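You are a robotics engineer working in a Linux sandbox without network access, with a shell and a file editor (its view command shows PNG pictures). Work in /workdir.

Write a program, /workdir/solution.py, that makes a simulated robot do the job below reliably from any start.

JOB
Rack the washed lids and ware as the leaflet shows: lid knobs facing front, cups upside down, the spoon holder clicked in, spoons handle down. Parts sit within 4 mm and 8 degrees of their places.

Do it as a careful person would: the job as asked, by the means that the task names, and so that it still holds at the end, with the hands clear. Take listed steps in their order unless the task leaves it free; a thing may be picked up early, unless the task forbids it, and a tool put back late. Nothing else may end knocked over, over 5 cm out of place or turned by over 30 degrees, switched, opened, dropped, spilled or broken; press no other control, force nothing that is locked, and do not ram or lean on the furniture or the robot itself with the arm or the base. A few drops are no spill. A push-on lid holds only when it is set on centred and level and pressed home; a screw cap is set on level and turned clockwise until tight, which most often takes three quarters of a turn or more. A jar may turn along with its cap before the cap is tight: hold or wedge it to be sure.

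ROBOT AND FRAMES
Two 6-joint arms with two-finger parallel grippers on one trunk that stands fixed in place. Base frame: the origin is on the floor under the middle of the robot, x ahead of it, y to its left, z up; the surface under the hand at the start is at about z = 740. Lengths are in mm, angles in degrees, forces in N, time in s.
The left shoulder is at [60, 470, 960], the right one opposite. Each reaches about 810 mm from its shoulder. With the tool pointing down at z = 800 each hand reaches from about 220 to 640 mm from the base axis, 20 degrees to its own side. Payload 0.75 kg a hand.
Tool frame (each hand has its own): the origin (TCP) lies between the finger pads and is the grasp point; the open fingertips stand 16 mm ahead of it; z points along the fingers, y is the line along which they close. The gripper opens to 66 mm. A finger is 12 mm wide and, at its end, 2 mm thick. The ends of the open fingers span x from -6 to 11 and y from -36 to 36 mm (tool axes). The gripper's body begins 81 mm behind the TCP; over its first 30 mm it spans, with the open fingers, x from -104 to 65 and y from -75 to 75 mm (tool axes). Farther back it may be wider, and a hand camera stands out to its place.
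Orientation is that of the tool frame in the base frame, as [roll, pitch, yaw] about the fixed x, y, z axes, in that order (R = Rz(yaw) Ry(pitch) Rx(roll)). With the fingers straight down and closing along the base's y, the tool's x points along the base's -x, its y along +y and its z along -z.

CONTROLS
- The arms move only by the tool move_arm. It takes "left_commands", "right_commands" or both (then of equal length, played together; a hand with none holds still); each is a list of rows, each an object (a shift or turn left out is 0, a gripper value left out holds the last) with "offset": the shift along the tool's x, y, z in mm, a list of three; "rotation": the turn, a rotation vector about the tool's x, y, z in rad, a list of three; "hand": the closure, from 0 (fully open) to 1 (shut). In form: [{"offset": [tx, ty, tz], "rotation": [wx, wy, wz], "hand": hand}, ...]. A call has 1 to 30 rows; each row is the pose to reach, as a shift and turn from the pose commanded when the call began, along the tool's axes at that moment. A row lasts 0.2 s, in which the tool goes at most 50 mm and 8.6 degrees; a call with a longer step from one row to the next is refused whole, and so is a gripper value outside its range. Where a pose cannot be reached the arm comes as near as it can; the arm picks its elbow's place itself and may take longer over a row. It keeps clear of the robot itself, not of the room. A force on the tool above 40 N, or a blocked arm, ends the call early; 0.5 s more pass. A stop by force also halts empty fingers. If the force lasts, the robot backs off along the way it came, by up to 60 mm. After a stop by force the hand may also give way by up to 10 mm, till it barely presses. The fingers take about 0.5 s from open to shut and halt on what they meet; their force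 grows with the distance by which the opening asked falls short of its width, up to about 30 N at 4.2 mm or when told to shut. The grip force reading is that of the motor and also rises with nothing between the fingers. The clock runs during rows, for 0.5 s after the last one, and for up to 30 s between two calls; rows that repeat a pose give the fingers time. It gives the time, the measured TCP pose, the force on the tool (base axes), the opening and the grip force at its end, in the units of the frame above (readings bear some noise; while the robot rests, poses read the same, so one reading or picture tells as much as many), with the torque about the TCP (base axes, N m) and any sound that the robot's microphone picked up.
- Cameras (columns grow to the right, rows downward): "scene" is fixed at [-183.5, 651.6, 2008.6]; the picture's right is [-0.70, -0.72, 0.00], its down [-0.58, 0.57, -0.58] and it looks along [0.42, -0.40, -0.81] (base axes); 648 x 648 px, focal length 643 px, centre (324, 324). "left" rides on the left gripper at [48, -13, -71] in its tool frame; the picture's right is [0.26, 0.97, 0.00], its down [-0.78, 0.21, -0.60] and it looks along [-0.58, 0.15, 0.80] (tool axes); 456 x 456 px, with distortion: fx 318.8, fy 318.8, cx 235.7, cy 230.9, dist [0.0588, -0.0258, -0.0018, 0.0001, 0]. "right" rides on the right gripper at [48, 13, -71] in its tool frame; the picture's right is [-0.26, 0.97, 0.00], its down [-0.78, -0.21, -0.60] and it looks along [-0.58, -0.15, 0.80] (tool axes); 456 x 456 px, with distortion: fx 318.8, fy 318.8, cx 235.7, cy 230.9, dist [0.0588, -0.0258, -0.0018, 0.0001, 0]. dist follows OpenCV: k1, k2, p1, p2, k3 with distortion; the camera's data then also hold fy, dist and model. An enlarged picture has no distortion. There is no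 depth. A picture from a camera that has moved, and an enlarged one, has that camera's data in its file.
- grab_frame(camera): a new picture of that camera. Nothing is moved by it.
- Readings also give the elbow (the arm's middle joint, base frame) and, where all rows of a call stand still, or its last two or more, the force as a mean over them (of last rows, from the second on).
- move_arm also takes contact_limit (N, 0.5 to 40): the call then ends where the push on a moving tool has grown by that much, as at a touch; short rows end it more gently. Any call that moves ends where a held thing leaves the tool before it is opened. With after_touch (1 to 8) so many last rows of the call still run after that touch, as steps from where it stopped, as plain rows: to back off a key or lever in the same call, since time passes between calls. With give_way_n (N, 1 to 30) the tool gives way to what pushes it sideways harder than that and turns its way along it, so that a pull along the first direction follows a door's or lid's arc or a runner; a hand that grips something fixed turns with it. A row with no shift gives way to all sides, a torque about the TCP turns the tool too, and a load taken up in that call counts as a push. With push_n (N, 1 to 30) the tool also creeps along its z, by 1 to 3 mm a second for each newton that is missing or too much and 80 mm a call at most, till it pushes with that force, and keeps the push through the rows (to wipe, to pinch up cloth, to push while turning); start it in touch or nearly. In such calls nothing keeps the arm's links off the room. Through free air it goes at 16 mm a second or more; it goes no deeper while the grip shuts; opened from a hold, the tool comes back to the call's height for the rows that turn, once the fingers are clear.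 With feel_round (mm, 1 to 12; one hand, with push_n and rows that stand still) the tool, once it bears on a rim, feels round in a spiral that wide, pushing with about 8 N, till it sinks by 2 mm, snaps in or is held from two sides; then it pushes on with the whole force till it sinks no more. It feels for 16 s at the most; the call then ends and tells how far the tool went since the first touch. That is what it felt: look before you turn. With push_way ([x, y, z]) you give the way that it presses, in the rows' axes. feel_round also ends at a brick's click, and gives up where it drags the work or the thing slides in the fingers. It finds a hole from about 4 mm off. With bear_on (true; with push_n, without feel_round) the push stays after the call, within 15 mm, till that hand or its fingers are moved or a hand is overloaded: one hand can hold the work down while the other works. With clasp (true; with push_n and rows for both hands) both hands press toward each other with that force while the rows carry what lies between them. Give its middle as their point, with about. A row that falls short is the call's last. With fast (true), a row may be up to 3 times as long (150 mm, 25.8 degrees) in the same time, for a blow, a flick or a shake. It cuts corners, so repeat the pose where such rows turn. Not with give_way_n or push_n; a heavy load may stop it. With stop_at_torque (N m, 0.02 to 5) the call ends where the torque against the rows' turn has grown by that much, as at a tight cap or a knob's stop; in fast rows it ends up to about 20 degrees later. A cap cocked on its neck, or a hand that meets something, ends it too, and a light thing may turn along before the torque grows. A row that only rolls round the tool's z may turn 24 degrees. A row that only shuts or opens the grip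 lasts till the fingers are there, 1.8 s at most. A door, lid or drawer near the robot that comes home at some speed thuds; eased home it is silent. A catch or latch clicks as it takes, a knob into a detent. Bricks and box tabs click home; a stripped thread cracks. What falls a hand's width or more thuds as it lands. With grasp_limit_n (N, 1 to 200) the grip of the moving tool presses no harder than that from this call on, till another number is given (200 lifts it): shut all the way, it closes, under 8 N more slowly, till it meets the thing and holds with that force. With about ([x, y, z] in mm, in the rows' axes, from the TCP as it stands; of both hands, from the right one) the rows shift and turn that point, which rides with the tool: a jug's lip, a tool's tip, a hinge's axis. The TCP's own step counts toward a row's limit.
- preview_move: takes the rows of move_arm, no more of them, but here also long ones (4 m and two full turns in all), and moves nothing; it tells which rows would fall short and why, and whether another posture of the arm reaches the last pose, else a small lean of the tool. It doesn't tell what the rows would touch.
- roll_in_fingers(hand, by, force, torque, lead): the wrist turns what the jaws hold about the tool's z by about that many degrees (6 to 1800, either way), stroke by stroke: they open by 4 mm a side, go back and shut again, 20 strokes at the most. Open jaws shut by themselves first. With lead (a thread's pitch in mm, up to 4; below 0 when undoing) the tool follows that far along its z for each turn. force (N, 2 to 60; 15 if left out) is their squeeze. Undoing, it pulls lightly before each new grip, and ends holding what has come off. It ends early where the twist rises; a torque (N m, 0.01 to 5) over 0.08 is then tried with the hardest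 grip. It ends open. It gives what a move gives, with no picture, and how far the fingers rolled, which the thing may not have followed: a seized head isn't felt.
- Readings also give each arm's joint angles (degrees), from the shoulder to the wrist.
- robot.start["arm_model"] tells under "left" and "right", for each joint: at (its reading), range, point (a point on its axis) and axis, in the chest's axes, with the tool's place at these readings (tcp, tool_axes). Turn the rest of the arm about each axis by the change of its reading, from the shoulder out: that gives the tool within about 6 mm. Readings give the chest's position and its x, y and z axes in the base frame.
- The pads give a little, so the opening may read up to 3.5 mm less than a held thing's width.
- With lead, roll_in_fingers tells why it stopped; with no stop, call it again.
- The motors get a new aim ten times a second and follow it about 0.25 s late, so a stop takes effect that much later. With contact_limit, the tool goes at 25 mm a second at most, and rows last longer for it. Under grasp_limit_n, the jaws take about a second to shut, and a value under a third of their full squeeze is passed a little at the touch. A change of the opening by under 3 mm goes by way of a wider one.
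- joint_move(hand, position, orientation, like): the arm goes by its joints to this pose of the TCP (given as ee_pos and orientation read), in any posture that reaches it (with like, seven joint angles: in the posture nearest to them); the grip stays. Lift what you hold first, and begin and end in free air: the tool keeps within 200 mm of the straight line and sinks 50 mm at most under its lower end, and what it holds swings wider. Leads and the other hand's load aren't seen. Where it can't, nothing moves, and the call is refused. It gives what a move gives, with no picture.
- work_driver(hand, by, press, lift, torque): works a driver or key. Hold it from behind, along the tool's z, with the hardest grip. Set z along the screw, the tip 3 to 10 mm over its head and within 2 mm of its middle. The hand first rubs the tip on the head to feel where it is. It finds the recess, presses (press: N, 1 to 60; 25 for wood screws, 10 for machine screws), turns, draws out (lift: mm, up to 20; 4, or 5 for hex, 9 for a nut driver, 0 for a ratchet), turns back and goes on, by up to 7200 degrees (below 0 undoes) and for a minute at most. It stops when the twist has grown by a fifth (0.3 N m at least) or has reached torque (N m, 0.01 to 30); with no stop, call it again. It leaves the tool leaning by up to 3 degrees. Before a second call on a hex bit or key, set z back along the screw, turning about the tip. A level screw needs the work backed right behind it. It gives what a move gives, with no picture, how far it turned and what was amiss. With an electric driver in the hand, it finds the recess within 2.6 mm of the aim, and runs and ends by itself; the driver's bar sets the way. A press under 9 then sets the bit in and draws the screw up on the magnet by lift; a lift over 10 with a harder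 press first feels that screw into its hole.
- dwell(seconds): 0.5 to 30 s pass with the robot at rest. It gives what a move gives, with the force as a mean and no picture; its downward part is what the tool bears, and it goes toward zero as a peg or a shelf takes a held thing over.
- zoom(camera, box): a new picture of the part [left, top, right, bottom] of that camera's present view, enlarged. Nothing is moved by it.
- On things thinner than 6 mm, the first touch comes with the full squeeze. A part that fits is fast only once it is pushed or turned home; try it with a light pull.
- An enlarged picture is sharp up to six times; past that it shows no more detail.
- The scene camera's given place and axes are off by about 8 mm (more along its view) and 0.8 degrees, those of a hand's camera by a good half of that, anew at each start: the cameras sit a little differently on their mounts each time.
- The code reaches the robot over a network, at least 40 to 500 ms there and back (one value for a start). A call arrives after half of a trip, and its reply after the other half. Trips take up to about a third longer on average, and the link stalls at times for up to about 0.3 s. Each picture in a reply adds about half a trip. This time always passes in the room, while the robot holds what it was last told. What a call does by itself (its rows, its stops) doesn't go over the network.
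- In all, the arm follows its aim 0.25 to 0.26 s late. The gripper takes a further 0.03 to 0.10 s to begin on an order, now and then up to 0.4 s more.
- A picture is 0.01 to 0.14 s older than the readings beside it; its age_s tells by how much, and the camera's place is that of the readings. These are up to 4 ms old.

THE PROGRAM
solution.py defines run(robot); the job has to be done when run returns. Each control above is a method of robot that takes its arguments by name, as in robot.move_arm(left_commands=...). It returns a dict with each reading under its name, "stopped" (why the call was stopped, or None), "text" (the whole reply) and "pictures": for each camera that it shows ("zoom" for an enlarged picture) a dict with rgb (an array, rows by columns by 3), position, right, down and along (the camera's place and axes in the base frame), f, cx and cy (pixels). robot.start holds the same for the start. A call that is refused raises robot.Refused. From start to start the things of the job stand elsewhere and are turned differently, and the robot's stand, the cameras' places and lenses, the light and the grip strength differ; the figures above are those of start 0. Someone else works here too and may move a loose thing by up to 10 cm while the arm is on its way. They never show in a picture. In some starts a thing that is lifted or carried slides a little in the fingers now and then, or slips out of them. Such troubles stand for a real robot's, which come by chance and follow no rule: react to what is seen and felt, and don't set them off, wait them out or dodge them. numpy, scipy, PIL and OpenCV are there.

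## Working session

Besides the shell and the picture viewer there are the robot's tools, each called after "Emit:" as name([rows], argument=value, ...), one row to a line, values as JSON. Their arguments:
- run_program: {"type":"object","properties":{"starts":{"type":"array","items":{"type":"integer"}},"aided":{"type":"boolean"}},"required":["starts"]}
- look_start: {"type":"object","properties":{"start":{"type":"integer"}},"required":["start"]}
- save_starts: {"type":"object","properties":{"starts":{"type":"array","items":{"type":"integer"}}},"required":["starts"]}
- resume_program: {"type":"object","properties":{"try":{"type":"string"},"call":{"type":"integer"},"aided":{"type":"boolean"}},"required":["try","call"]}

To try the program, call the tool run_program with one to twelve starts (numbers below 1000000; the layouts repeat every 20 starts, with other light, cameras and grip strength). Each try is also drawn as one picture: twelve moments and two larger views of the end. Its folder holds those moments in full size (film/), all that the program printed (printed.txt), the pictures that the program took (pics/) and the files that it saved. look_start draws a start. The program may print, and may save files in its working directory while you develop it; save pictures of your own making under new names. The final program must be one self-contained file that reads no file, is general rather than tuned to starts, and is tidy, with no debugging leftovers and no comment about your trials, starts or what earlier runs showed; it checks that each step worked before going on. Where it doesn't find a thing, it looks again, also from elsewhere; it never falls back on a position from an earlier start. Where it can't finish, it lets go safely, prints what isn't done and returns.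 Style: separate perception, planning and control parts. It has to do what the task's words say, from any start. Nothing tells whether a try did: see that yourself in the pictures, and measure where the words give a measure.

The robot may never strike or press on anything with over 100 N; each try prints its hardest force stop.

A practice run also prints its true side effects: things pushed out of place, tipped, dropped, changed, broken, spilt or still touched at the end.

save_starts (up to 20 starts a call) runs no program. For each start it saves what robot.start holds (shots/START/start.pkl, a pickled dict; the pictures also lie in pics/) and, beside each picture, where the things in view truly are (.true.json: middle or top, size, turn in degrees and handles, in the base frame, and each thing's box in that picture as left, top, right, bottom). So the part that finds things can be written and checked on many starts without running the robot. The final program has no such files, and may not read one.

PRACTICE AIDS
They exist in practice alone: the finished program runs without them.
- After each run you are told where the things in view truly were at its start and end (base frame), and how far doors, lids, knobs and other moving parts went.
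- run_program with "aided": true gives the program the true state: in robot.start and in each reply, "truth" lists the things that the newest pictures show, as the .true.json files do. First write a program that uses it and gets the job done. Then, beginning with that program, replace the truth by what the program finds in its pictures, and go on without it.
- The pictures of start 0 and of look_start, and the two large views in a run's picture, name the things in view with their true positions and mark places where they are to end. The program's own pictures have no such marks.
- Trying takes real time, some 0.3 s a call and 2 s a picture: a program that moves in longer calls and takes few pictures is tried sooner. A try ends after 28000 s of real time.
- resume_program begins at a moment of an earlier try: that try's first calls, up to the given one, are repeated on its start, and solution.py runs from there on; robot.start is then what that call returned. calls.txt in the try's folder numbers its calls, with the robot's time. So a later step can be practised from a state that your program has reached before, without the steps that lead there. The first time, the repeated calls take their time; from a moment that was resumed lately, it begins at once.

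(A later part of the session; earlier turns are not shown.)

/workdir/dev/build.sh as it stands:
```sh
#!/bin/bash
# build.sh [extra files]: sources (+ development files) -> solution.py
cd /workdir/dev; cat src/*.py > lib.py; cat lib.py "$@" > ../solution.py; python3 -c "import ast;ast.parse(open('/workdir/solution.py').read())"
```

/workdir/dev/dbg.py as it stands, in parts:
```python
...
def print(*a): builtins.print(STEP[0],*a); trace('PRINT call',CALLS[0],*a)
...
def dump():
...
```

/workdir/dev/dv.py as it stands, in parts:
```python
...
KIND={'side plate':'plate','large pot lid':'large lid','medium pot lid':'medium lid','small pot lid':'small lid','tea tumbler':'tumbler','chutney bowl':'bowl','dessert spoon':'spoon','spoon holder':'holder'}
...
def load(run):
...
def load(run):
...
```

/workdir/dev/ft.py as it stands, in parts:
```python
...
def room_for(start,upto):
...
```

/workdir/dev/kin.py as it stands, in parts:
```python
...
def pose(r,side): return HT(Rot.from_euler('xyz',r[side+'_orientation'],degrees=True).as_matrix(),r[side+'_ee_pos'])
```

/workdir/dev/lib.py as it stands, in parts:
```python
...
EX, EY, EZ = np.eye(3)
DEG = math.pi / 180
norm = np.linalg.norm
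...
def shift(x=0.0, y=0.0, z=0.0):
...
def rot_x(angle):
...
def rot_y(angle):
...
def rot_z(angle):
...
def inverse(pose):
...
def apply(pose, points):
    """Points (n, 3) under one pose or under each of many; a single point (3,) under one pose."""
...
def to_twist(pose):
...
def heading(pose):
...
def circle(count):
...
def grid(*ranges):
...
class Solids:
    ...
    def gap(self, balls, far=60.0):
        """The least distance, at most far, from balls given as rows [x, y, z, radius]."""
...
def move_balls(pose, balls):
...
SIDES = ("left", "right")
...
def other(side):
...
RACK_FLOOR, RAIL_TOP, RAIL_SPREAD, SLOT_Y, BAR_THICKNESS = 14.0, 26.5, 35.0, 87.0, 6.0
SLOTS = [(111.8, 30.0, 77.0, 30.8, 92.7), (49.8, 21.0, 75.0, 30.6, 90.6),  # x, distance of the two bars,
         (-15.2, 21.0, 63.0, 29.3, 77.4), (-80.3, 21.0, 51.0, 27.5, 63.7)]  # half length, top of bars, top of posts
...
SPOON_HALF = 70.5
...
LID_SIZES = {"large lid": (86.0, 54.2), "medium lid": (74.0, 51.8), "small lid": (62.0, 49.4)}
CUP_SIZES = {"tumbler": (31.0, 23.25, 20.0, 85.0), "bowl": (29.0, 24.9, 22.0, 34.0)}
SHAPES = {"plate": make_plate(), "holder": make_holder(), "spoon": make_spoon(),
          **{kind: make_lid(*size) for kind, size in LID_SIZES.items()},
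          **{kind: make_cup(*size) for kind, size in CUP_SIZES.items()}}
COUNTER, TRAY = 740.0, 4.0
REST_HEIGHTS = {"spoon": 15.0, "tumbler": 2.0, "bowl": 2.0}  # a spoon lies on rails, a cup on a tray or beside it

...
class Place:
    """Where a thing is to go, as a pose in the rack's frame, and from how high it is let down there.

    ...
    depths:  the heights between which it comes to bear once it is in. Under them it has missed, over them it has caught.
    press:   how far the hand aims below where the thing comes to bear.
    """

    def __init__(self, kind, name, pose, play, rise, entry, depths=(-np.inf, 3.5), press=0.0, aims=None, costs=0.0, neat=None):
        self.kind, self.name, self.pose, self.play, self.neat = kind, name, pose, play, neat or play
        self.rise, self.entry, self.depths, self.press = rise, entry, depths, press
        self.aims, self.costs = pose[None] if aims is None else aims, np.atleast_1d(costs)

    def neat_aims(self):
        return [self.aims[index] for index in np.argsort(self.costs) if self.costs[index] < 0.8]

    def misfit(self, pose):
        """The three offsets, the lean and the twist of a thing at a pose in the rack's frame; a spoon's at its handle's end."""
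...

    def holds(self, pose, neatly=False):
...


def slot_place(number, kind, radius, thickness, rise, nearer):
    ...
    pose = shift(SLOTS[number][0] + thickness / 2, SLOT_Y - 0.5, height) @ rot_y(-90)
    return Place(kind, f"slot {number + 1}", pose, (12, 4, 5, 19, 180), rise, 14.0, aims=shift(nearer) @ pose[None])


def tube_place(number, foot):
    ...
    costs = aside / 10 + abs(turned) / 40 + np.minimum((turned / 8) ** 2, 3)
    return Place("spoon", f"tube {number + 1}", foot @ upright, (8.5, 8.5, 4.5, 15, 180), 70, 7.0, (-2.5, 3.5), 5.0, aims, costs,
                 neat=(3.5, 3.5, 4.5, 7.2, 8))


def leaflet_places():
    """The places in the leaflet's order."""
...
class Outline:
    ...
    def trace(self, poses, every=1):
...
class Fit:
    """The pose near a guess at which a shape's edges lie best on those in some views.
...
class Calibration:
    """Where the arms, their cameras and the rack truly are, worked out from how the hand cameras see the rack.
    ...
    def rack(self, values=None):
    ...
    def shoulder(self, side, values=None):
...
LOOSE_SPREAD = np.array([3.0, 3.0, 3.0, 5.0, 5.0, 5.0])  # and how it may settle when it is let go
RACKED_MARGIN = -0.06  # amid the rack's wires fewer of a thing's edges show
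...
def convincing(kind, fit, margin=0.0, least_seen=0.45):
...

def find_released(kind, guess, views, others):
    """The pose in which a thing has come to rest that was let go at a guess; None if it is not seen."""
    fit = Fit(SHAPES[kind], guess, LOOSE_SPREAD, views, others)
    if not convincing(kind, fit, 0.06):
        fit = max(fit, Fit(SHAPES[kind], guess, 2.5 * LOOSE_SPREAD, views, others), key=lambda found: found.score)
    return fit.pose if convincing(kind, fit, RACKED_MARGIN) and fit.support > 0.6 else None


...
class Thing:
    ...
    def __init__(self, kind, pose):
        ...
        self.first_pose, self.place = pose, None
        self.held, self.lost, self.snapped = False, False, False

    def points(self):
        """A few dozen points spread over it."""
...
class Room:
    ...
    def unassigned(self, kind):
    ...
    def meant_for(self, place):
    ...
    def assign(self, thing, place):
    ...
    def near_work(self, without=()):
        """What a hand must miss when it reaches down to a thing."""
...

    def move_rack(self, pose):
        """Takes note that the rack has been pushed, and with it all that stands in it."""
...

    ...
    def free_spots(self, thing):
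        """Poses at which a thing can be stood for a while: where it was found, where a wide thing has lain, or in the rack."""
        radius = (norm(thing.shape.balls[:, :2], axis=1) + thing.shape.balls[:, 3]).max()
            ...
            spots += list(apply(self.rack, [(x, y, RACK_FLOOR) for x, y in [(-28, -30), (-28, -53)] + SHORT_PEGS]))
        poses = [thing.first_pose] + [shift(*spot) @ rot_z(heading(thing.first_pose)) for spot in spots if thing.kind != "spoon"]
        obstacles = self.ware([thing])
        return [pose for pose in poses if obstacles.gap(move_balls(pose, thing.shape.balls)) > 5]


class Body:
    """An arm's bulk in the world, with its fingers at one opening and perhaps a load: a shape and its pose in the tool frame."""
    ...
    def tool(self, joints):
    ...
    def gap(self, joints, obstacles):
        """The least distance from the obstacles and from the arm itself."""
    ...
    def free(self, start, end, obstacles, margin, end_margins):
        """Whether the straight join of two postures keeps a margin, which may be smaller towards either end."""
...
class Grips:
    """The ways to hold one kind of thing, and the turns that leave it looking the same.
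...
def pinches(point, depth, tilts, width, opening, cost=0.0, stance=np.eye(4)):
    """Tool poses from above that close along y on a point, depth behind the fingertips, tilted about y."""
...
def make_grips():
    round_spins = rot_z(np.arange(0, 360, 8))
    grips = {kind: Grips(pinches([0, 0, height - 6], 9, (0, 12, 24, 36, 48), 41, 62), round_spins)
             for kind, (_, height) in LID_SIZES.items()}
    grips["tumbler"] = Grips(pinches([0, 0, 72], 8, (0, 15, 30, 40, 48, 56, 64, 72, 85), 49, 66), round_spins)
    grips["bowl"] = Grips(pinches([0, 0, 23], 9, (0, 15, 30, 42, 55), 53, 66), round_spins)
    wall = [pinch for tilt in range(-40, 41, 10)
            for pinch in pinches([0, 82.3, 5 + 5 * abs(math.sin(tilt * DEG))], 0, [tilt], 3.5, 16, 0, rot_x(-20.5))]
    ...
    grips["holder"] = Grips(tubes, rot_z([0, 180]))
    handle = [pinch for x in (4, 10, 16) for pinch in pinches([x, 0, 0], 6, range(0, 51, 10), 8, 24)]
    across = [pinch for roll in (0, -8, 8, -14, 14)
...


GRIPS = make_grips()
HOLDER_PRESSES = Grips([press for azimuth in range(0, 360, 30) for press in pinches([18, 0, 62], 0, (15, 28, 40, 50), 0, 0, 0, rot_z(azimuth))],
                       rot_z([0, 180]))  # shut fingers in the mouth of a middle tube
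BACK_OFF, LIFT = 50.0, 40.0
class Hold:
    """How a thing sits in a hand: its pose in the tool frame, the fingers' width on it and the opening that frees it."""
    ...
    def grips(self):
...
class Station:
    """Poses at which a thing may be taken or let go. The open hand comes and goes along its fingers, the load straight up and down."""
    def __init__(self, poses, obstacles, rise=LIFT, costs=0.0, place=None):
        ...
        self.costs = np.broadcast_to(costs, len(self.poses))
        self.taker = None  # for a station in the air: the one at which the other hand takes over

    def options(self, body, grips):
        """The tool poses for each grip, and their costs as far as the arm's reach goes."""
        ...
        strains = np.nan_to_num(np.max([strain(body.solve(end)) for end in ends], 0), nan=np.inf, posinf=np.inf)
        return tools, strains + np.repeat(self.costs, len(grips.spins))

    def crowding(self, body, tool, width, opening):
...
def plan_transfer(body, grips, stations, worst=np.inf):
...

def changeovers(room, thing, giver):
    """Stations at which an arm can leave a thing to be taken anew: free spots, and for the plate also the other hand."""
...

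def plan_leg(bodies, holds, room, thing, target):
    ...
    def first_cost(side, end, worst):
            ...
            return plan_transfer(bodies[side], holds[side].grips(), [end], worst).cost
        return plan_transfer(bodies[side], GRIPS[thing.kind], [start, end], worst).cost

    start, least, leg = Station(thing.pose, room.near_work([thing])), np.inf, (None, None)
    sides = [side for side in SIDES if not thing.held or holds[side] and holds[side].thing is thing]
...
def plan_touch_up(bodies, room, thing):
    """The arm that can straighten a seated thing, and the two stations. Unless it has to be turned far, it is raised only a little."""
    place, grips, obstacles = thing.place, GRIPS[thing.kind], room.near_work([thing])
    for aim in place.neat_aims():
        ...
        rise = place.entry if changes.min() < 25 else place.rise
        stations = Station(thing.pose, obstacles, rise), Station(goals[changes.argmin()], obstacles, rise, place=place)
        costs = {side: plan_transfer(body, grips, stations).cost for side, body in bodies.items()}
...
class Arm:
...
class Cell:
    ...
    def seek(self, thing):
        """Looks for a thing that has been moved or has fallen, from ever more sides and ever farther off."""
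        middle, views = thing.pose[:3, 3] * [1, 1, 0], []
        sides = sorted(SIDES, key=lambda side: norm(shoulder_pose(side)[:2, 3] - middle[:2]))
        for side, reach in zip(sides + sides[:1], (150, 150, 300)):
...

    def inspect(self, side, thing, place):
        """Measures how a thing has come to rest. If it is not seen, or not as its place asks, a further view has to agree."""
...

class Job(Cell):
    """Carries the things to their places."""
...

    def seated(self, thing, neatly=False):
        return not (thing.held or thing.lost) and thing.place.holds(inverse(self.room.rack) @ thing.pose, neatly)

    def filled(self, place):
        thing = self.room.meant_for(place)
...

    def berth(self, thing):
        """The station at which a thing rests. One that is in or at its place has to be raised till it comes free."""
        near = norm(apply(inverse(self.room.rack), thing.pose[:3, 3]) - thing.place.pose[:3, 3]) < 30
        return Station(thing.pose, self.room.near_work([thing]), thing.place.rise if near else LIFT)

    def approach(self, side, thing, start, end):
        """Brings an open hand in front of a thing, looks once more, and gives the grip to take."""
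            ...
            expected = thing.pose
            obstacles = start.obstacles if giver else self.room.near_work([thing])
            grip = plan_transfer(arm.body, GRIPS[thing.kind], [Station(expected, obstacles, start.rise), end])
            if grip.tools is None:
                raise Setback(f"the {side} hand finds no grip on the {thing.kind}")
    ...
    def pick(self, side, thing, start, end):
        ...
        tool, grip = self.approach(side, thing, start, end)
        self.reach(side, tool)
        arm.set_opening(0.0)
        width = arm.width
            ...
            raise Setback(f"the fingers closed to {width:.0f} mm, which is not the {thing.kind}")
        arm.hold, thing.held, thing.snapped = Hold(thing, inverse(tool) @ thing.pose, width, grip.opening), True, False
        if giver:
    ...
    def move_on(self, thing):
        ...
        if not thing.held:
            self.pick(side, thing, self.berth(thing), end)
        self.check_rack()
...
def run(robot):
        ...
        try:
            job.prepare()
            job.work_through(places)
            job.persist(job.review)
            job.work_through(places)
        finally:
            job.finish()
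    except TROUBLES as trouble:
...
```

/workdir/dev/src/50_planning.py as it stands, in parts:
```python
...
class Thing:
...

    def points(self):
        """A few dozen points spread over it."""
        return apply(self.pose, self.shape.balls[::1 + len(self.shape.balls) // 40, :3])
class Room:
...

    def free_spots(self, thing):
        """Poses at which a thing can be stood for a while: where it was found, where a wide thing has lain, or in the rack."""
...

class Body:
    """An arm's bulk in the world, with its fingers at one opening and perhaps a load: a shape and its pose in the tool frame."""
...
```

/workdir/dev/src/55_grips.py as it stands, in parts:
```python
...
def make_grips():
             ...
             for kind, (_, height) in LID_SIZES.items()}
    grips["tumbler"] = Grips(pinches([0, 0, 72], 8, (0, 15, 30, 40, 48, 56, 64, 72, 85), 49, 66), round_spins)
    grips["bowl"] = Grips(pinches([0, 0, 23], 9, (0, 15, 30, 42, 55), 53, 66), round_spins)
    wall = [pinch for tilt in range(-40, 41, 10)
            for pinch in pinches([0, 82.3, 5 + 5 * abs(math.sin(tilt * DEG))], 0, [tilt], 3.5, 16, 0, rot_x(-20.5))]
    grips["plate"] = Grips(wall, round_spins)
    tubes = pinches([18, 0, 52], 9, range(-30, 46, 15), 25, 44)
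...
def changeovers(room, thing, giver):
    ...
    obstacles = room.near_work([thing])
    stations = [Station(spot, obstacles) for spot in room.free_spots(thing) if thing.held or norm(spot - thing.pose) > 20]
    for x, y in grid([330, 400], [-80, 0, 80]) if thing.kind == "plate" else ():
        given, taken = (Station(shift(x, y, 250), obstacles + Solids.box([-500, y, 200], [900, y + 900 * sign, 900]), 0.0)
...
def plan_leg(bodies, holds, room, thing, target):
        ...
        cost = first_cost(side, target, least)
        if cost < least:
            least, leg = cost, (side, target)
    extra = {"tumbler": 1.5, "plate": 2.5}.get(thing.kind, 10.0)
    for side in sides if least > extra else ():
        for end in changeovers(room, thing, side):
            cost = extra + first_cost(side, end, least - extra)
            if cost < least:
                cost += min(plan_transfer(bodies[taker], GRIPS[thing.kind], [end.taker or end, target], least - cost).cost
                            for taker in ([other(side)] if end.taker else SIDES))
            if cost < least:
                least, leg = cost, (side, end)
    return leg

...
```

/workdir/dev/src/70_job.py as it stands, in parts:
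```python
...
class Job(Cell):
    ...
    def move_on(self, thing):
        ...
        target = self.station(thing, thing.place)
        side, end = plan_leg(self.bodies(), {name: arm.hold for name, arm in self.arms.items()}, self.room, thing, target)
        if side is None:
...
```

```bash
cd /workdir/dev; cat > rl.py <<'EOF'
"""spoon releases: arm movement at opening vs. result"""
from dv import *
import re
PL=leaflet_places(); rows=[]
for d in sorted(sum([glob.glob('/workdir/runs/%s_start*'%a) for a in sys.argv[1:]],[])):
    L=load(d.split('/')[-1]); M={m[0]:m[3] for m in L['moves']}; txt=open(d+'/trace.txt').read(); R=L['rack']
    for side,c in re.findall(r'let_go (\w+) c(\d+)',txt):
        c=int(c); S=[s for s in L['servo'] if s['side']==side and s['call']<=c]
        if not S or not S[-1]['held'] or S[-1]['held'][0]!='spoon': continue
        s=S[-1]; T=Body(side,L['shoulders'][side],20).tool(s['j1']); P=inverse(R)@T@s['held'][1]
        k=int(np.argmin([norm(P[:3,3]-q.pose[:3,3]) for q in PL[5:9]])); pl=PL[5+k]; m0=pl.misfit(P)
        if norm(m0[:3])>9: continue
        F=[f for f in L['fits'] if f['call']>c and f['kind']=='spoon' and f['call']<c+12]
        if not F or side+'_ee_pos' not in M[c+1] or side+'_ee_pos' not in M[c]: continue
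        Q=inverse(R)@F[0]['pose']; m1=pl.misfit(Q); dd=R[:3,:3].T@(np.array(M[c+1][side+'_ee_pos'])-M[c][side+'_ee_pos'])
        g=inverse(s['held'][1]); kind='flat' if abs(g[2,1])>.7 else 'across' if s['width']>15 else 'handle'
        rows.append((kind,k,m0[0],m0[1],m0[2],P[0,0]/DEG,*dd,M[c][side+'_ft_force'][2],m1[0],Q[0,0]/DEG,m1[3],d[-3:],c))
pickle.dump(rows,open('/tmp/rl.pkl','wb'))
for kind in ('across','handle','flat'):
    A=np.array([r[2:13] for r in rows if r[0]==kind])
    if not len(A): continue
    bad=A[:,-1]>8; print(kind,len(A),'bad',bad.sum()); print('  cols foot x y z, lean, move x y z, Fz, foot after, lean after, total')
    print('  good mean',A[~bad].mean(0),'\n       std',A[~bad].std(0))
    if bad.any(): print('  bad mean',A[bad].mean(0),'\n       std',A[bad].std(0))
EOF
python3 rl.py 031 032; python3 - <<'EOF'
import pickle,numpy as np
for r in pickle.load(open('/tmp/rl.pkl','rb')):
    if r[12]>8: print(r[0],r[1],np.round(r[2:13],1).tolist(),r[13:])
EOF
```

```text
across 12 bad 3
  cols foot x y z, lean, move x y z, Fz, foot after, lean after, total
  good mean [ 3.39  0.11  0.26  2.73 -1.08 -0.22 -2.1   4.58  2.58  2.85  2.88] 
       std [0.58 0.3  0.6  0.09 1.21 0.75 2.05 0.9  1.26 0.76 0.74]
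  bad mean [ 2.86  0.25  0.07  2.85 -2.07 -0.31 -4.07  4.33 -4.46  9.86 10.08] 
       std [0.33 0.56 0.27 0.01 1.95 1.12 3.09 1.59 0.91 1.34 1.18]
handle 45 bad 1
  cols foot x y z, lean, move x y z, Fz, foot after, lean after, total
  good mean [ 3.01  0.17  0.08  2.89 -1.82 -0.64 -3.73  4.06  2.53  3.33  3.41] 
       std [0.28 0.39 0.65 0.14 1.67 1.22 2.83 1.12 1.35 1.13 1.13]
  bad mean [ 2.61 -0.53  1.24  2.75 -0.1  -0.   -0.3   6.6  -4.47 10.39 10.52] 
       std [0. 0. 0. 0. 0. 0. 0. 0. 0. 0. 0.]
across 0 [2.5, 0.4, 0.0, 2.8, -2.0, -1.8, -6.1, 6.0, -5.0, 10.8, 11.0] ('214', 395)
across 0 [2.9, -0.5, -0.2, 2.9, -4.5, 1.0, -6.4, 4.8, -5.2, 10.8, 10.9] ('214', 462)
handle 1 [2.6, -0.5, 1.2, 2.8, -0.1, -0.0, -0.3, 6.6, -4.5, 10.4, 10.5] ('217', 511)
across 0 [3.3, 0.8, 0.4, 2.9, 0.3, -0.1, 0.3, 2.2, -3.2, 8.0, 8.4] ('218', 421)
```

```bash
cd /workdir/dev; grep -l "slipped out" ../runs/0*/trace.txt ../runs/0*/printed.txt 2>/dev/null | sort -u | head -30; cat > so.py <<'EOF'
"""slip-outs: where and how the thing landed"""
from dv import *
import re
for d in sorted(sum([glob.glob('/workdir/runs/%s_start*'%a) for a in sys.argv[1:]],[])):
    txt=open(d+'/trace.txt').read()
    for c,kind,side in re.findall(r'PRINT call (\d+) Trouble: the (.*) has slipped out of the (\w+)',txt):
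        L=load(d.split('/')[-1]); c=int(c); S=[s for s in L['servo'] if s['side']==side and s['call']<=c]
        s=S[-1]; B=Body(side,L['shoulders'][side],20); T0,T1=B.tool(s['j0']),B.tool(s['j1'])
        pick=[x for x in S if not x['held']][-2] if not S[-1]['held'] else None
        print(d[-3:],kind,side,'call',c,'from',T0[:3,3].round(),'to',T1[:3,3].round(),'rows',s['n'],'| calls since pick',c-max(int(x) for x in re.findall(r'shut c(\d+)',txt) if int(x)<c))
        for cc,tr in L['truth']:
            if cc>c:
                print('    ',[(t['centre'],t.get('tilt')) for t in tr if KIND.get(t['name'])==kind]); break
EOF
python3 so.py 029 030 031 032
```

```text
../runs/029_start111/printed.txt
../runs/029_start111/trace.txt
../runs/031_start142/printed.txt
../runs/031_start142/trace.txt
../runs/032_start202/printed.txt
../runs/032_start202/trace.txt
../runs/032_start209/printed.txt
../runs/032_start209/trace.txt
../runs/032_start213/printed.txt
../runs/032_start213/trace.txt
../runs/032_start214/printed.txt
../runs/032_start214/trace.txt
111 plate right call 93 from [ 591. -300.   24.] to [ 589. -297.   62.] rows 6 | calls since pick 1
     [([636.0, -369.0, 752.0], 0)]
142 spoon right call 190 from [ 409. -329.   64.] to [ 433. -311.  154.] rows 50 | calls since pick 5
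     [([377.0, -351.0, 751.0], 12), ([456.0, -270.0, 754.0], 0), ([499.0, -270.0, 754.0], 0), ([542.0, -270.0, 754.0], 0)]
142 spoon right call 868 from [ 633. -124.  156.] to [ 633. -125.  156.] rows 1 | calls since pick 320
     [([377.0, -350.0, 750.0], 12), ([540.0, -53.0, 756.0], 2), ([668.0, -76.0, 828.0], 57), ([661.0, -116.0, 832.0], 89)]
202 bowl right call 888 from [ 327. -242.   68.] to [ 328. -240.  147.] rows 59 | calls since pick 5
     [([456.0, -442.0, 761.0], 0), ([318.0, -255.0, 757.0], 180)]
209 spoon right call 441 from [636.   1. 203.] to [635.  -0. 178.] rows 1 | calls since pick 26
     [([630.0, 1.0, 833.0], 89), ([425.0, -292.0, 754.0], 0), ([468.0, -290.0, 754.0], 0), ([511.0, -289.0, 754.0], 0)]
213 large lid left call 173 from [513.  -9. 128.] to [514. -12. 130.] rows 1 | calls since pick 23
     [([538.0, -10.0, 841.0], 100)]
214 holder right call 268 from [ 576. -534.   64.] to [ 576. -535.  106.] rows 6 | calls since pick 1
     [([577.0, -537.0, 777.0], 0)]
```

```bash
cd /workdir/dev
python3 - <<'EOF'
import re
def sub(f,a,b,n=1):
    s=open('src/'+f).read(); assert s.count(a)>=1,(f,a); assert n!=1 or s.count(a)==1,(f,a,s.count(a)); open('src/'+f,'w').write(s.replace(a,b))

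# ---- things
sub('30_things.py','''    press:   how far the hand aims below where the thing comes to bear.
    """

    def __init__(self, kind, name, pose, play, rise, entry, depths=(-np.inf, 3.5), press=0.0, aims=None, costs=0.0, neat=None):
        self.kind, self.name, self.pose, self.play, self.neat = kind, name, pose, play, neat or play
        self.rise, self.entry, self.depths, self.press = rise, entry, depths, press
        self.aims, self.costs = pose[None] if aims is None else aims, np.atleast_1d(costs)
''','''    press:   how far the hand aims below where the thing comes to bear.
    rests:   poses near which it may come to rest.
    """

    def __init__(self, kind, name, pose, play, rise, entry, depths=(-np.inf, 3.5), press=0.0, aims=None, costs=0.0, neat=None, rests=None):
        self.kind, self.name, self.pose, self.play, self.neat = kind, name, pose, play, neat or play
        self.rise, self.entry, self.depths, self.press = rise, entry, depths, press
        self.aims, self.costs = pose[None] if aims is None else aims, np.atleast_1d(costs)
        self.rests = pose[None] if rests is None else rests
''')
sub('30_things.py','''    return Place(kind, f"slot {number + 1}", pose, (12, 4, 5, 19, 180), rise, 14.0, aims=shift(nearer) @ pose[None])''',
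'''    foot = shift(SLOTS[number][0], SLOT_Y, RAIL_TOP + 15)
    return Place(kind, f"slot {number + 1}", pose, (12, 4, 5, 19, 180), rise, 14.0, aims=shift(nearer) @ pose[None],
                 rests=foot @ rot_y([-10, 0, 12]) @ inverse(foot) @ pose)''')
sub('30_things.py','''    return Place("spoon", f"tube {number + 1}", foot @ upright, (8.5, 8.5, 4.5, 15, 180), 70, 7.0, (-2.5, 3.5), 5.0, aims, costs,
                 neat=(3.5, 3.5, 4.5, 7.2, 8))''','''    turned, leaning = grid([0, -45, 45, 90], [-12, 0, 12]).T
    rests = foot @ rot_z(turned) @ shift(z=25) @ rot_y(leaning) @ shift(z=-25) @ upright
    return Place("spoon", f"tube {number + 1}", foot @ upright, (9, 9, 4.5, 20, 180), 70, 7.0, (-2.5, 3.5), 5.0, aims, costs,
                 (3.5, 3.5, 4.5, 7.2, 8), rests)''')

# ---- finding
sub('45_finding.py','''def find_released(kind, guess, views, others):
    """The pose in which a thing has come to rest that was let go at a guess; None if it is not seen."""
    fit = Fit(SHAPES[kind], guess, LOOSE_SPREAD, views, others)
    if not convincing(kind, fit, 0.06):
        fit = max(fit, Fit(SHAPES[kind], guess, 2.5 * LOOSE_SPREAD, views, others), key=lambda found: found.score)
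''','''def find_released(kind, guess, rests, views, others):
    """The pose in which a thing has come to rest, near a guess or else near one of some rests; None if it is not seen."""
    fit = Fit(SHAPES[kind], guess, LOOSE_SPREAD, views, others)
    if not convincing(kind, fit, 0.06):
        fits = [Fit(SHAPES[kind], rest, LOOSE_SPREAD, views, others) for rest in rests]
        fit = max(fit, Fit(SHAPES[kind], guess, 2.5 * LOOSE_SPREAD, views, others), *fits, key=lambda found: found.score)
''')

# ---- planning
sub('50_planning.py','''        self.held, self.lost, self.snapped = False, False, False
''','''        self.held, self.lost, self.snapped = False, False, False
        self.misses = []  # the tool poses at which a hand has failed to take it
''')
sub('50_planning.py','''        poses = [thing.first_pose] + [shift(*spot) @ rot_z(heading(thing.first_pose)) for spot in spots if thing.kind != "spoon"]
''','''        poses = [thing.first_pose] + [shift(*spot) @ rot_z(heading(thing.first_pose)) for spot in spots if thing.kind != "spoon"]
        if thing.kind == "bowl" and thing.pose[2, 2] < -0.5:
            poses = [pose @ rot_z(azimuth) @ BOWL_ON_ITS_SIDE for pose in poses for azimuth in range(0, 360, 30)]
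''')
sub('50_planning.py','''"""Poses at which a thing can be stood for a while: where it was found, where a wide thing has lain, or in the rack."""''',
'''"""Poses at which a thing can be left for a while: where it was found, where a wide thing has lain, or in the rack.

        A bowl that stands mouth up is laid on its side, from where the next grip can turn it over.
        """''')
sub('30_things.py','''COUNTER, TRAY = 740.0, 4.0
''','''BOWL_ON_ITS_SIDE = shift(-17) @ rot_y(97.4) @ shift(-CUP_SIZES["bowl"][0])
COUNTER, TRAY = 740.0, 4.0
''')

# ---- grips
sub('55_grips.py','''    grips = {kind: Grips(pinches([0, 0, height - 6], 9, (0, 12, 24, 36, 48), 41, 62), round_spins)
             for kind, (_, height) in LID_SIZES.items()}
''','''    grips = {}
    for kind, (radius, height) in LID_SIZES.items():
        knob = pinches([0, 0, height - 6], 9, (0, 12, 24, 36, 48), 41, 62)
        rim = pinches([radius, 0, 5], 11, (-30, -15, 0, 15, 30), 4.2, 22, 6.0, rot_y(90) @ rot_z(90))
        grips[kind] = Grips(knob + rim, round_spins)
''')
sub('55_grips.py','''    grips["bowl"] = Grips(pinches([0, 0, 23], 9, (0, 15, 30, 42, 55), 53, 66), round_spins)
''','''    grips["bowl"] = Grips(pinches([0, 0, 23], 9, (0, 15, 30, 42, 55), 53, 66) + pinches([0, 0, 7], 9, (130, 140, 152), 57, 66), round_spins)
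''')
s=open('src/55_grips.py').read()
a=s.index('    handle = [pinch for x in (4, 10, 16)'); b=s.index('HOLDER_PRESSES =')
s=s[:a]+'''    grips["spoon"] = spoon_grips({10: 0.0, 16: 0.1, 4: 0.2}, {0: 0.0, 4: 0.6}, 5.5)
    grips["standing spoon"] = spoon_grips({18: 0.0, 10: 0.5}, {0: 0.0, 7: 0.2, 14: 0.6}, 8.0)
    return grips


def spoon_grips(handle_costs, roll_costs, depth):
    """By the handle, at some places along it; across the bowl, so deep and rolled by some angles; or flat on the bowl."""
    handle = [pinch for x, cost in handle_costs.items() for pinch in pinches([x, 0, 0], 6, range(0, 51, 10), 8, 24, cost)]
    across = [pinch for size, cost in roll_costs.items() for roll in sorted({-size, size})
              for pinch in pinches([51, 0, -1], depth, (20, 30, 38, 45, 60, 75), 26.5, 37, 1.0 + cost, rot_x(roll))]
    flat = [pinch for sign in (-1, 1) for pinch in pinches([52, 0, -1], 5, (30, 45, 60, 75, 90), 6.5, 22, 2.5, rot_x(90 * sign))]
    return Grips(handle + across + flat, rot_x([0]))


def grips_for(thing):
    return GRIPS["standing spoon" if thing.kind == "spoon" and abs(thing.pose[2, 0]) > 0.7 else thing.kind]


GRIPS = make_grips()
'''+s[b:]
open('src/55_grips.py','w').write(s)
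sub('55_grips.py','''        self.taker = None  # for a station in the air: the one at which the other hand takes over
''','''        self.taker = None  # for a station in the air: the one at which the other hand takes over
        self.shunned = []  # tool poses that have failed here
''')
sub('55_grips.py','''        return tools, strains + np.repeat(self.costs, len(grips.spins))
''','''        for failed in self.shunned:
            unlike = norm(tools[..., :3, 3] - failed[:3, 3], axis=-1) / 30 + norm(tools[..., :3, 2] - failed[:3, 2], axis=-1) / 0.6
            strains += 4 * np.exp(-unlike ** 2)
        return tools, strains + np.repeat(self.costs, len(grips.spins))
''')
sub('55_grips.py','''def changeovers(room, thing, giver):''','''def berth(room, thing, rise=None):
    """The station at which a thing rests. One that is in or at its place has to be raised till it comes free."""
    near = norm(apply(inverse(room.rack), thing.pose[:3, 3]) - thing.place.pose[:3, 3]) < 30
    station = Station(thing.pose, room.near_work([thing]), rise or (thing.place.rise if near else LIFT))
    station.shunned = thing.misses
    return station


def changeovers(room, thing, giver):''')
sub('55_grips.py','''        return plan_transfer(bodies[side], GRIPS[thing.kind], [start, end], worst).cost

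    start, least, leg = Station(thing.pose, room.near_work([thing])), np.inf, (None, None)''','''        return plan_transfer(bodies[side], grips_for(thing), [start, end], worst).cost

    start, least, leg = berth(room, thing), np.inf, (None, None)''')
sub('55_grips.py','''    place, grips, obstacles = thing.place, GRIPS[thing.kind], room.near_work([thing])''','''    place, grips, obstacles = thing.place, grips_for(thing), room.near_work([thing])''')
sub('55_grips.py','''stations = Station(thing.pose, obstacles, rise), Station(goals''','''stations = berth(room, thing, rise), Station(goals''')

# ---- job
sub('70_job.py','''    def berth(self, thing):
        """The station at which a thing rests. One that is in or at its place has to be raised till it comes free."""
        near = norm(apply(inverse(self.room.rack), thing.pose[:3, 3]) - thing.place.pose[:3, 3]) < 30
        return Station(thing.pose, self.room.near_work([thing]), thing.place.rise if near else LIFT)

''','')
sub('70_job.py','self.berth(thing)','berth(self.room, thing)')
sub('70_job.py','''            obstacles = start.obstacles if giver else self.room.near_work([thing])
            grip = plan_transfer(arm.body, GRIPS[thing.kind], [Station(expected, obstacles, start.rise), end])
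''','''            start = Station(expected, start.obstacles, start.rise) if giver else berth(self.room, thing, start.rise)
            grip = plan_transfer(arm.body, grips_for(thing), [start, end])
''')
sub('70_job.py','''        self.reach(side, tool)
        arm.set_opening(0.0)''','''        thing.misses.append(tool)
        self.reach(side, tool)
        arm.set_opening(0.0)''')
sub('70_job.py','''        arm.hold, thing.held, thing.snapped = Hold(''','''        thing.misses.pop()
        arm.hold, thing.held, thing.snapped = Hold(''')
s=open('src/70_job.py').read()
a=s.index('    def inspect(self, side, thing, place):'); b=s.index('class Job(Cell):')
s=s[:a]+'''    def measure(self, thing, place, views):
        """Finds how a thing has come to rest, in a place or elsewhere, and tells whether all is well with it."""
        rests = self.room.rack @ place.rests if place else []
        pose = find_released(thing.kind, thing.pose, rests, views, self.room.near_work([thing]))
        self.inspection, thing.lost = views, pose is None
        thing.pose = thing.pose if thing.lost else pose
        return not thing.lost and (not place or place.holds(inverse(self.room.rack) @ pose, neatly=True))

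    def inspect(self, side, thing, place):
        """Looks at a thing that a hand has just left. If all is not well with it, a further view has to agree."""
        views = self.watch(side, thing)
        if not self.measure(thing, place, views):
            self.measure(thing, place, views + self.overlook(side, thing.points(), [220, 300], 1, views, thing))

    def examine(self, thing):
        """Takes a close look from both hands at a thing that ought to be in its place."""
        views = []
        for side in SIDES:
            self.stand_by(other(side))
            views += self.overlook(side, thing.points(), [220, 300, 400], 2, views, thing)
        self.measure(thing, thing.place, views)

    def review(self):
        """Looks the whole rack over, in case a later step has upset an earlier one. What seems amiss counts as lost."""
        for side in SIDES:
            self.stand_by(side)
        self.check_rack()
        views = self.scene_views(self.work_area(), 90)
        for side in SIDES:
            views += self.overlook(side, self.work_area() + 30 * EZ, [300, 360], 2, views, zoom=False)
            self.stand_by(side)
        for thing in filter(self.seated, [thing for thing in self.room.things if thing.place]):
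            fit, was_neat = Fit(thing.shape, thing.pose, LOOSE_SPREAD / 2, views, self.room.near_work([thing])), self.seated(thing, True)
            if convincing(thing.kind, fit, RACKED_MARGIN, 1.0):
                thing.pose = fit.pose
                thing.lost = not self.seated(thing, was_neat)
            else:
                thing.lost = fit.seen > 1.0 and not convincing(thing.kind, fit, -0.15)


'''+s[b:]
open('src/70_job.py','w').write(s)
sub('70_job.py','''    def seated(self, thing, neatly=False):
        return not (thing.held or thing.lost) and thing.place.holds(inverse(self.room.rack) @ thing.pose, neatly)

''','')
sub('70_job.py','''    def measure(self, thing, place, views):''','''    def seated(self, thing, neatly=False):
        return not (thing.held or thing.lost) and thing.place.holds(inverse(self.room.rack) @ thing.pose, neatly)

    def measure(self, thing, place, views):''')
sub('70_job.py','''        middle, views = thing.pose[:3, 3] * [1, 1, 0], []
''','''        if self.room.is_near_place(thing):
            self.examine(thing)
            if not thing.lost:
                return True
        middle, views = thing.pose[:3, 3] * [1, 1, 0], []
''')
sub('50_planning.py','''    def move_rack(self, pose):''','''    def is_near_place(self, thing):
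        return norm(apply(inverse(self.rack), thing.pose[:3, 3]) - thing.place.pose[:3, 3]) < 30

    def move_rack(self, pose):''')
sub('55_grips.py','''    near = norm(apply(inverse(room.rack), thing.pose[:3, 3]) - thing.place.pose[:3, 3]) < 30
    station = Station(thing.pose, room.near_work([thing]), rise or (thing.place.rise if near else LIFT))''','''    station = Station(thing.pose, room.near_work([thing]), rise or (thing.place.rise if room.is_near_place(thing) else LIFT))''')
sub('70_job.py','''            job.prepare()
            job.work_through(places)
            job.persist(job.review)
            job.work_through(places)
''','''            job.prepare()
            for stage in ([place for place in places if place.kind not in CUP_SIZES], places):
                job.work_through(stage)
                job.persist(job.review)
                job.work_through(stage)
''')
EOF
./build.sh; grep -n "def mind_load" -A12 src/60_control.py | head -14; python3 -c "
from lib import *
print(apply(BOWL_ON_ITS_SIDE,[[29,0,0],[24.9,0,31.4],[0,0,17],[-29,0,0]]))"
```

```text
96:    def mind_load(self):
97-        """Keeps a held thing's pose up to date, and notices when the fingers have closed on nothing."""
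98-        thing = self.thing
99-        if thing:
100-            thing.pose = self.tool @ self.hold.pose
101-            if self.width < 1.2 or "left the tool" in str(self.reply.get("stopped")):
102-                self.hold, thing.held, thing.lost = None, False, True
103-                thing.pose[2, 3] = min(thing.pose[2, 3], thing.first_pose[2, 3])
104-                raise Setback(f"the {thing.kind} has slipped out of the {self.side} hand")
105-
106-    def follow(self, path):
107-        """Passes through postures, one for each row."""
108-        if np.isnan(path).any():
[[-1.70000000e+01  0.00000000e+00  0.00000000e+00]
 [ 1.46665364e+01  0.00000000e+00  2.16700332e-02]
 [ 3.59348206e+00  0.00000000e+00  2.65689386e+01]
 [-9.52985540e+00  0.00000000e+00  5.75169274e+01]]
```

```bash
cd /workdir/dev; python3 - <<'EOF'
def sub(f,a,b,n=1):
    s=open('src/'+f).read(); assert s.count(a)==1,(f,a,s.count(a)); open('src/'+f,'w').write(s.replace(a,b))
sub('50_planning.py','''        return norm(apply(inverse(self.rack), thing.pose[:3, 3]) - thing.place.pose[:3, 3]) < 30''','''        return norm((inverse(self.rack) @ thing.pose - thing.place.pose)[:2, 3]) < 35''')
sub('70_job.py','''        for thing in filter(self.seated, [thing for thing in self.room.things if thing.place]):''','''        for thing in filter(self.seated, [thing for thing in self.room.things if thing.place and thing.kind != "holder"]):''')
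EOF
./build.sh; (for i in 0 2 4 7 9 17; do python3 sim2.py $i | tail -1; done > /tmp/s1.txt &  for i in 1 3 10 13 15 19; do python3 sim2.py $i | tail -1; done > /tmp/s2.txt; wait); cat /tmp/s1.txt /tmp/s2.txt
```

```text
0 14 pl:R la:L me:L sm:L ho:R sp:R+3t(r w26 x50) sp:R-0t(r w8 x18) sp:R-0t(r w8 x18) sp:R-0t(r w8 x10) tu:L tu:L tu:L bo:R bo:R | rows 3920 pics 204 cpu 24
2 14 pl:R^L la:L me:L sm:L ho:R sp:R+3t(r w26 x50) sp:R+3t(r w8 x10) sp:R-0t(r w8 x18) sp:R-0t(r w8 x10) tu:L.R tu:L.R tu:L bo:R bo:R | rows 4478 pics 229 cpu 30
4 14 pl:R la:L me:L sm:L 28(2s) ho:R sp:R+3t(r w26 x50) sp:R-0t(r w8 x18) sp:R-0t(r w8 x18) sp:R-0t(r w8 x10) tu:L.R tu:L.R tu:L bo:R bo:R | rows 4455 pics 227 cpu 31
7 14 pl:R la:L me:L sm:L ho:R sp:R+3t(r w26 x50) sp:R+0t(r w8 x18) sp:R-0t(r w8 x18) sp:R-0t(r w8 x10) tu:L.R tu:L.R tu:L bo:R bo:R | rows 4476 pics 224 cpu 32
9 14 pl:R^L la:L me:L sm:L 28(3s) ho:R sp:R+3t(r w26 x50) sp:R+3t(r w8 x18) sp:R+0t(r w8 x18) sp:R-0t(r w8 x10) tu:L tu:L.R tu:L bo:R bo:R | rows 4409 pics 218 cpu 26
17 14 pl:R la:L me:L sm:L ho:R sp:R+3t(r w26 x50) sp:R-0t(r w8 x18) sp:R-0t(r w8 x18) sp:R-0t(r w8 x10) tu:L tu:L tu:L bo:R bo:R | rows 4140 pics 205 cpu 26
1 14 pl:R la:L me:L sm:L 28(2s) ho:R sp:R+3t(r w26 x49) sp:R-0t(r w8 x18) sp:R+0t(r w8 x18) sp:R+0t(r w8 x10) tu:L.R tu:L.R tu:L bo:R bo:R | rows 4488 pics 235 cpu 27
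3 14 pl:R la:L me:L sm:L ho:R sp:R+3t(r w26 x50) sp:R-0t(r w8 x18) sp:R+0t(r w8 x18) sp:R-0t(r w8 x10) tu:L.R tu:L.R tu:L.R bo:R bo:R | rows 4880 pics 234 cpu 26
10 14 pl:R la:L me:L sm:L ho:R sp:R+3t(r w26 x50) sp:R-0t(r w8 x18) sp:R-0t(r w8 x18) sp:R-0t(r w8 x10) tu:L tu:L.R tu:L bo:R bo:R | rows 4366 pics 217 cpu 24
13 14 pl:R la:L me:L sm:L ho:R sp:R+3t(r w26 x50) sp:R-0t(r w8 x18) sp:R-0t(r w8 x18) sp:R+0t(r w8 x10) tu:L.R tu:L.R tu:L.R bo:R bo:R | rows 4547 pics 228 cpu 25
15 14 pl:R la:L me:R sm:L ho:R sp:R+3t(r w26 x49) sp:R+0t(r w8 x18) sp:R-3t(r w8 x10) sp:R-3t(r w8 x18) tu:L.R tu:L.R tu:L.R bo:R bo:R | rows 4871 pics 245 cpu 24
19 14 pl:R la:L me:L sm:L ho:R sp:R+3t(r w26 x49) sp:R+0t(r w8 x18) sp:R-0t(r w8 x18) sp:R+0t(r w8 x10) tu:L.R tu:L.R tu:L.R bo:R bo:R | rows 4491 pics 240 cpu 21
```

```bash
cd /workdir/dev; cat > ft2.py <<'EOF'
"""touch-ups with all spoons in; fallen things"""
from ft import *
cal=Calibration(); B={s:Body(s,cal.shoulder(s),66) for s in SIDES}
def gname(thing,tr):
    g=inverse(thing.pose)@tr.tools[0]; return 'w%.0f/%.1f'%(tr.width,tr.cost)
mode=sys.argv[1]
for start in map(int,sys.argv[2:]):
    line='%2d '%start; t0=time.time()
    if mode=='t':
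      for upto in (9,14):
        for k in range(5,9):
            for lean in (11.5,-12.5):
                room=room_for(start,upto); pl=PL[k]; t=room.meant_for(pl); foot=room.rack@pl.pose@shift(-SPOON_HALF)@rot_y(90)
                t.pose=foot@shift(-5*np.sign(lean))@rot_y(lean)@rot_y(-90)@shift(SPOON_HALF)
                side,a,b=plan_touch_up(B,room,t)
                line+=' %-11s'%('X' if side is None else side[0]+gname(t,plan_transfer(B[side],grips_for(t),[a,b])))
            line+='|'
        line+='\n   '
    else:
        rng=np.random.default_rng(start)
        for k,what in ((1,'knob'),(3,'knob'),(9,'side'),(11,'side'),(12,'up'),(13,'up'),(12,'side')):
            line+=' | %d%s '%(k,what)
            for rep in range(3):
                room=room_for(start,k); pl=PL[k]; t=min(room.unassigned(pl.kind),key=lambda t:t.pose[0,3]); room.assign(t,pl)
                for _ in range(50):
                    at=shift(*t.first_pose[:2,3]+rng.normal(size=2)*40)@rot_z(rng.uniform(0,360))
                    if what=='knob':
                        R,H=LID_SIZES[t.kind]; att=rot_y(180-math.degrees(math.atan2(H-8,R-19)))
                    else: att=rot_y(180 if what=='up' else 97.4 if t.kind=='bowl' else 95.4)
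                    b=move_balls(att,t.shape.balls); t.pose=at@shift(z=3-(b[:,2]-b[:,3]).min())@att
                    if room.near_work([t]).gap(move_balls(t.pose,t.shape.balls))>1: break
                res=''
                for leg in range(4):
                    target=Station(room.rack@pl.aims,room.near_work([t]),pl.rise,pl.costs,pl)
                    side,end=plan_leg(B,{s:None for s in SIDES},room,t,target)
                    if side is None: res+='X'; break
                    res+=side[0].upper()
                    if end is target: break
                    t.pose=end.poses[0]
                line+='%-4s'%res
    print(line,'%.0fs'%(time.time()-t0),flush=True)
EOF
(python3 ft2.py t 0 2 9 15 > /tmp/f1.txt &  timeout 500 python3 ft2.py f 0 2 9 15 > /tmp/f2.txt; wait); cat /tmp/f1.txt /tmp/f2.txt
```

```text
 0  X           X          | rw8/0.5     rw8/0.2    | rw8/0.4     rw8/0.3    | rw8/0.7     rw8/1.3    |
    X           X          | rw8/3.0     rw8/2.6    | rw8/2.9     rw8/3.5    | rw8/4.7     rw6/2.8    |
    6s
 2  X           X          | X           rw8/1.6    | rw8/0.5     rw8/0.2    | rw8/0.7     rw8/1.4    |
    X           X          | X           rw8/4.5    | rw8/2.9     rw8/3.5    | rw8/4.7     rw6/3.7    |
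    2s
 9  X           X          | X           rw8/2.0    | rw8/0.5     rw8/0.3    | rw8/0.7     rw8/1.4    |
    X           X          | X           X          | rw8/2.9     rw8/3.7    | rw8/4.7     rw8/3.8    |
    2s
15  X           rw6/6.8    | rw8/0.6     rw8/0.9    | rw8/1.5     rw8/2.3    | rw8/3.3     rw8/4.2    |
    X           rw6/6.8    | rw8/3.1     rw8/2.9    | rw8/4.2     rw8/4.3    | X           rw6/3.9    |
    6s
 0  | 1knob X   X   L    | 3knob L   L   L    | 9side L   L   L    | 11side L   L   X    | 12up RR  RR  RR   | 13up RR  RR  RR   | 12side RR  X   R    80s
 2  | 1knob X   L   X    | 3knob L   L   L    | 9side L   L   X    | 11side L   L   X    | 12up RR  RR  RR   | 13up RR  RR  RR   | 12side X   R   R    67s
 9  | 1knob L   X   X    | 3knob L   L   L    | 9side L   X   L    | 11side X   L   X    | 12up RR  RR  RR   | 13up RR  RR  RR   | 12side R   R   R    54s
15  | 1knob L   L   X    | 3knob L   L   L    | 9side X   X   X    | 11side X   X   X    | 12up RR  RR  RR   | 13up RR  RR  RR   | 12side R   R   R    101s
```

```bash
cd /workdir/dev; python3 - <<'EOF'
def sub(f,a,b,n=1):
    s=open('src/'+f).read(); assert s.count(a)==1,(f,a,s.count(a)); open('src/'+f,'w').write(s.replace(a,b))
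sub('30_things.py','''BOWL_ON_ITS_SIDE = shift(-17) @ rot_y(97.4) @ shift(-CUP_SIZES["bowl"][0])
''','''ON_ITS_SIDE = {kind: shift(-height / 2) @ rot_y(90 + math.atan2(mouth - shoulder, height - 2.6) / DEG) @ shift(-mouth)
               for kind, (mouth, shoulder, _, height) in CUP_SIZES.items()}
''')
s=open('src/50_planning.py').read()
a=s.index('    def free_spots(self, thing):'); b=s.index('class Body:')
s=s[:a]+'''    def free_spots(self, thing, attitudes=(np.eye(4),)):
        """Poses at which a thing can be left for a while: where it was found, where a wide thing has lain, or in the rack."""
        radius = (norm(thing.shape.balls[:, :2], axis=1) + thing.shape.balls[:, 3]).max()
        spots = [middle + way * (size - radius) for middle, size in self.level_patches if size > radius for way in circle(8)]
        if thing.kind in CUP_SIZES:
            spots += list(apply(self.rack, [(x, y, RACK_FLOOR) for x, y in [(-28, -30), (-28, -53)] + SHORT_PEGS]))
        poses = [thing.first_pose] + [shift(*spot) @ rot_z(heading(thing.first_pose)) for spot in spots if thing.kind != "spoon"]
        return self.unoccupied(thing, poses)

    def lying_spots(self, thing):
        """Poses at which a fallen cup can be laid on its side, for the next grip to stand it up."""
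        spots = [thing.first_pose] + [shift(*middle) for middle, _ in self.level_patches]
        return self.unoccupied(thing, [spot @ rot_z(azimuth) @ ON_ITS_SIDE[thing.kind] for spot in spots for azimuth in range(0, 360, 30)])

    def unoccupied(self, thing, poses):
        obstacles = self.ware([thing])
        return [pose for pose in poses if obstacles.gap(move_balls(pose, thing.shape.balls)) > 5]


'''+s[b:]
s=s.replace("def free_spots(self, thing, attitudes=(np.eye(4),)):","def free_spots(self, thing):")
open('src/50_planning.py','w').write(s)
sub('55_grips.py','''    stations = [Station(spot, obstacles) for spot in room.free_spots(thing) if thing.held or norm(spot - thing.pose) > 20]
''','''    spots = room.free_spots(thing) + (room.lying_spots(thing) if thing.kind in CUP_SIZES and thing.has_fallen() else [])
    stations = [Station(spot, obstacles) for spot in spots if thing.held or norm(to_twist(inverse(spot) @ thing.pose)) > 20]
''')
sub('55_grips.py','(-30, -15, 0, 15, 30), 4.2','(-50, -30, -15, 0, 15, 30, 50), 4.2')
sub('55_grips.py','''    grips["tumbler"] = Grips(pinches([0, 0, 72], 8, (0, 15, 30, 40, 48, 56, 64, 72, 85), 49, 66), round_spins)
    grips["bowl"] = Grips(pinches([0, 0, 23], 9, (0, 15, 30, 42, 55), 53, 66) + pinches([0, 0, 7], 9, (130, 140, 152), 57, 66), round_spins)
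''','''    grips["tumbler"] = Grips(pinches([0, 0, 72], 8, (0, 15, 30, 40, 48, 56, 64, 72, 85), 49, 66)
                             + pinches([0, 0, 55], 8, (100, 118, 135), 52, 66), round_spins)
    grips["bowl"] = Grips(pinches([0, 0, 23], 9, (0, 15, 30, 42, 55), 53, 66) + pinches([0, 0, 17], 9, (75, 97, 118), 54, 66)
                          + pinches([0, 0, 7], 9, (132, 142, 152), 57, 66), round_spins)
''')
sub('55_grips.py','''            if cost < least:
                least, leg = cost, (side, end)
    return leg
''','''            if cost < least:
                least, leg = cost, (side, end)
    return leg


def plan_next_move(bodies, holds, room, thing, target):
    """The next leg to a station. A fallen thing for which there is none may first be stood on a free spot."""
    side, end = plan_leg(bodies, holds, room, thing, target)
    if side is None and thing.has_fallen() and room.free_spots(thing):
        return plan_leg(bodies, holds, room, thing, Station(room.free_spots(thing), target.obstacles))
    return side, end
''')
sub('50_planning.py','''    def points(self):
        """A few dozen''','''    def has_fallen(self):
        return not self.held and self.pose[2, 2] < 0.9

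    def points(self):
        """A few dozen''')
sub('70_job.py','side, end = plan_leg(','side, end = plan_next_move(')
s=open('ft2.py').read().replace('plan_leg(','plan_next_move(').replace("t.pose=end.poses[0]","tr=plan_transfer(B[side],grips_for(t),[berth(room,t),end]); t.pose=tr.tools[1]@inverse(tr.tools[0])@t.pose; res+='_' if t.has_fallen() else ''").replace("'%-4s'","'%-6s'").replace("(3,'knob'),","").replace("(13,'up'),","")
open('ft2.py','w').write(s)
EOF
./build.sh; (timeout 550 python3 ft2.py f 0 2 5 > /tmp/f1.txt &  timeout 550 python3 ft2.py f 9 15 11 > /tmp/f2.txt; wait); cat /tmp/f1.txt /tmp/f2.txt
```

```text
 0  | 1knob X     X     L      | 9side L     L     L      | 11side L     L_L   L      | 12up R_R   R_R   R_R    | 12side R     R     RR     40s
 2  | 1knob X     L     X      | 9side L     L     L      | 11side L     L     L_L    | 12up R_R   R_R   R_R    | 12side R_R   R     R_R    47s
 5  | 1knob L     L     X      | 9side LR    L_LR  LR     | 11side L     L     L      | 12up R_R   R_R   R_R    | 12side R     R     R      44s
 9  | 1knob L     X     X      | 9side LR    L_L   L      | 11side X     X     X      | 12up R_R   R_R   R_R    | 12side R     R     R      34s
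15  | 1knob L     L     X      | 9side LX    LX    LX     | 11side LX    LX    LX     | 12up R_R   R_R   R_R    | 12side R     R     R      51s
11  | 1knob X     X     X      | 9side LR    LR    LR     | 11side LR    L_LR  L_LR   | 12up R_R   R_R   R_R    | 12side R_R   R     R_R    48s
```

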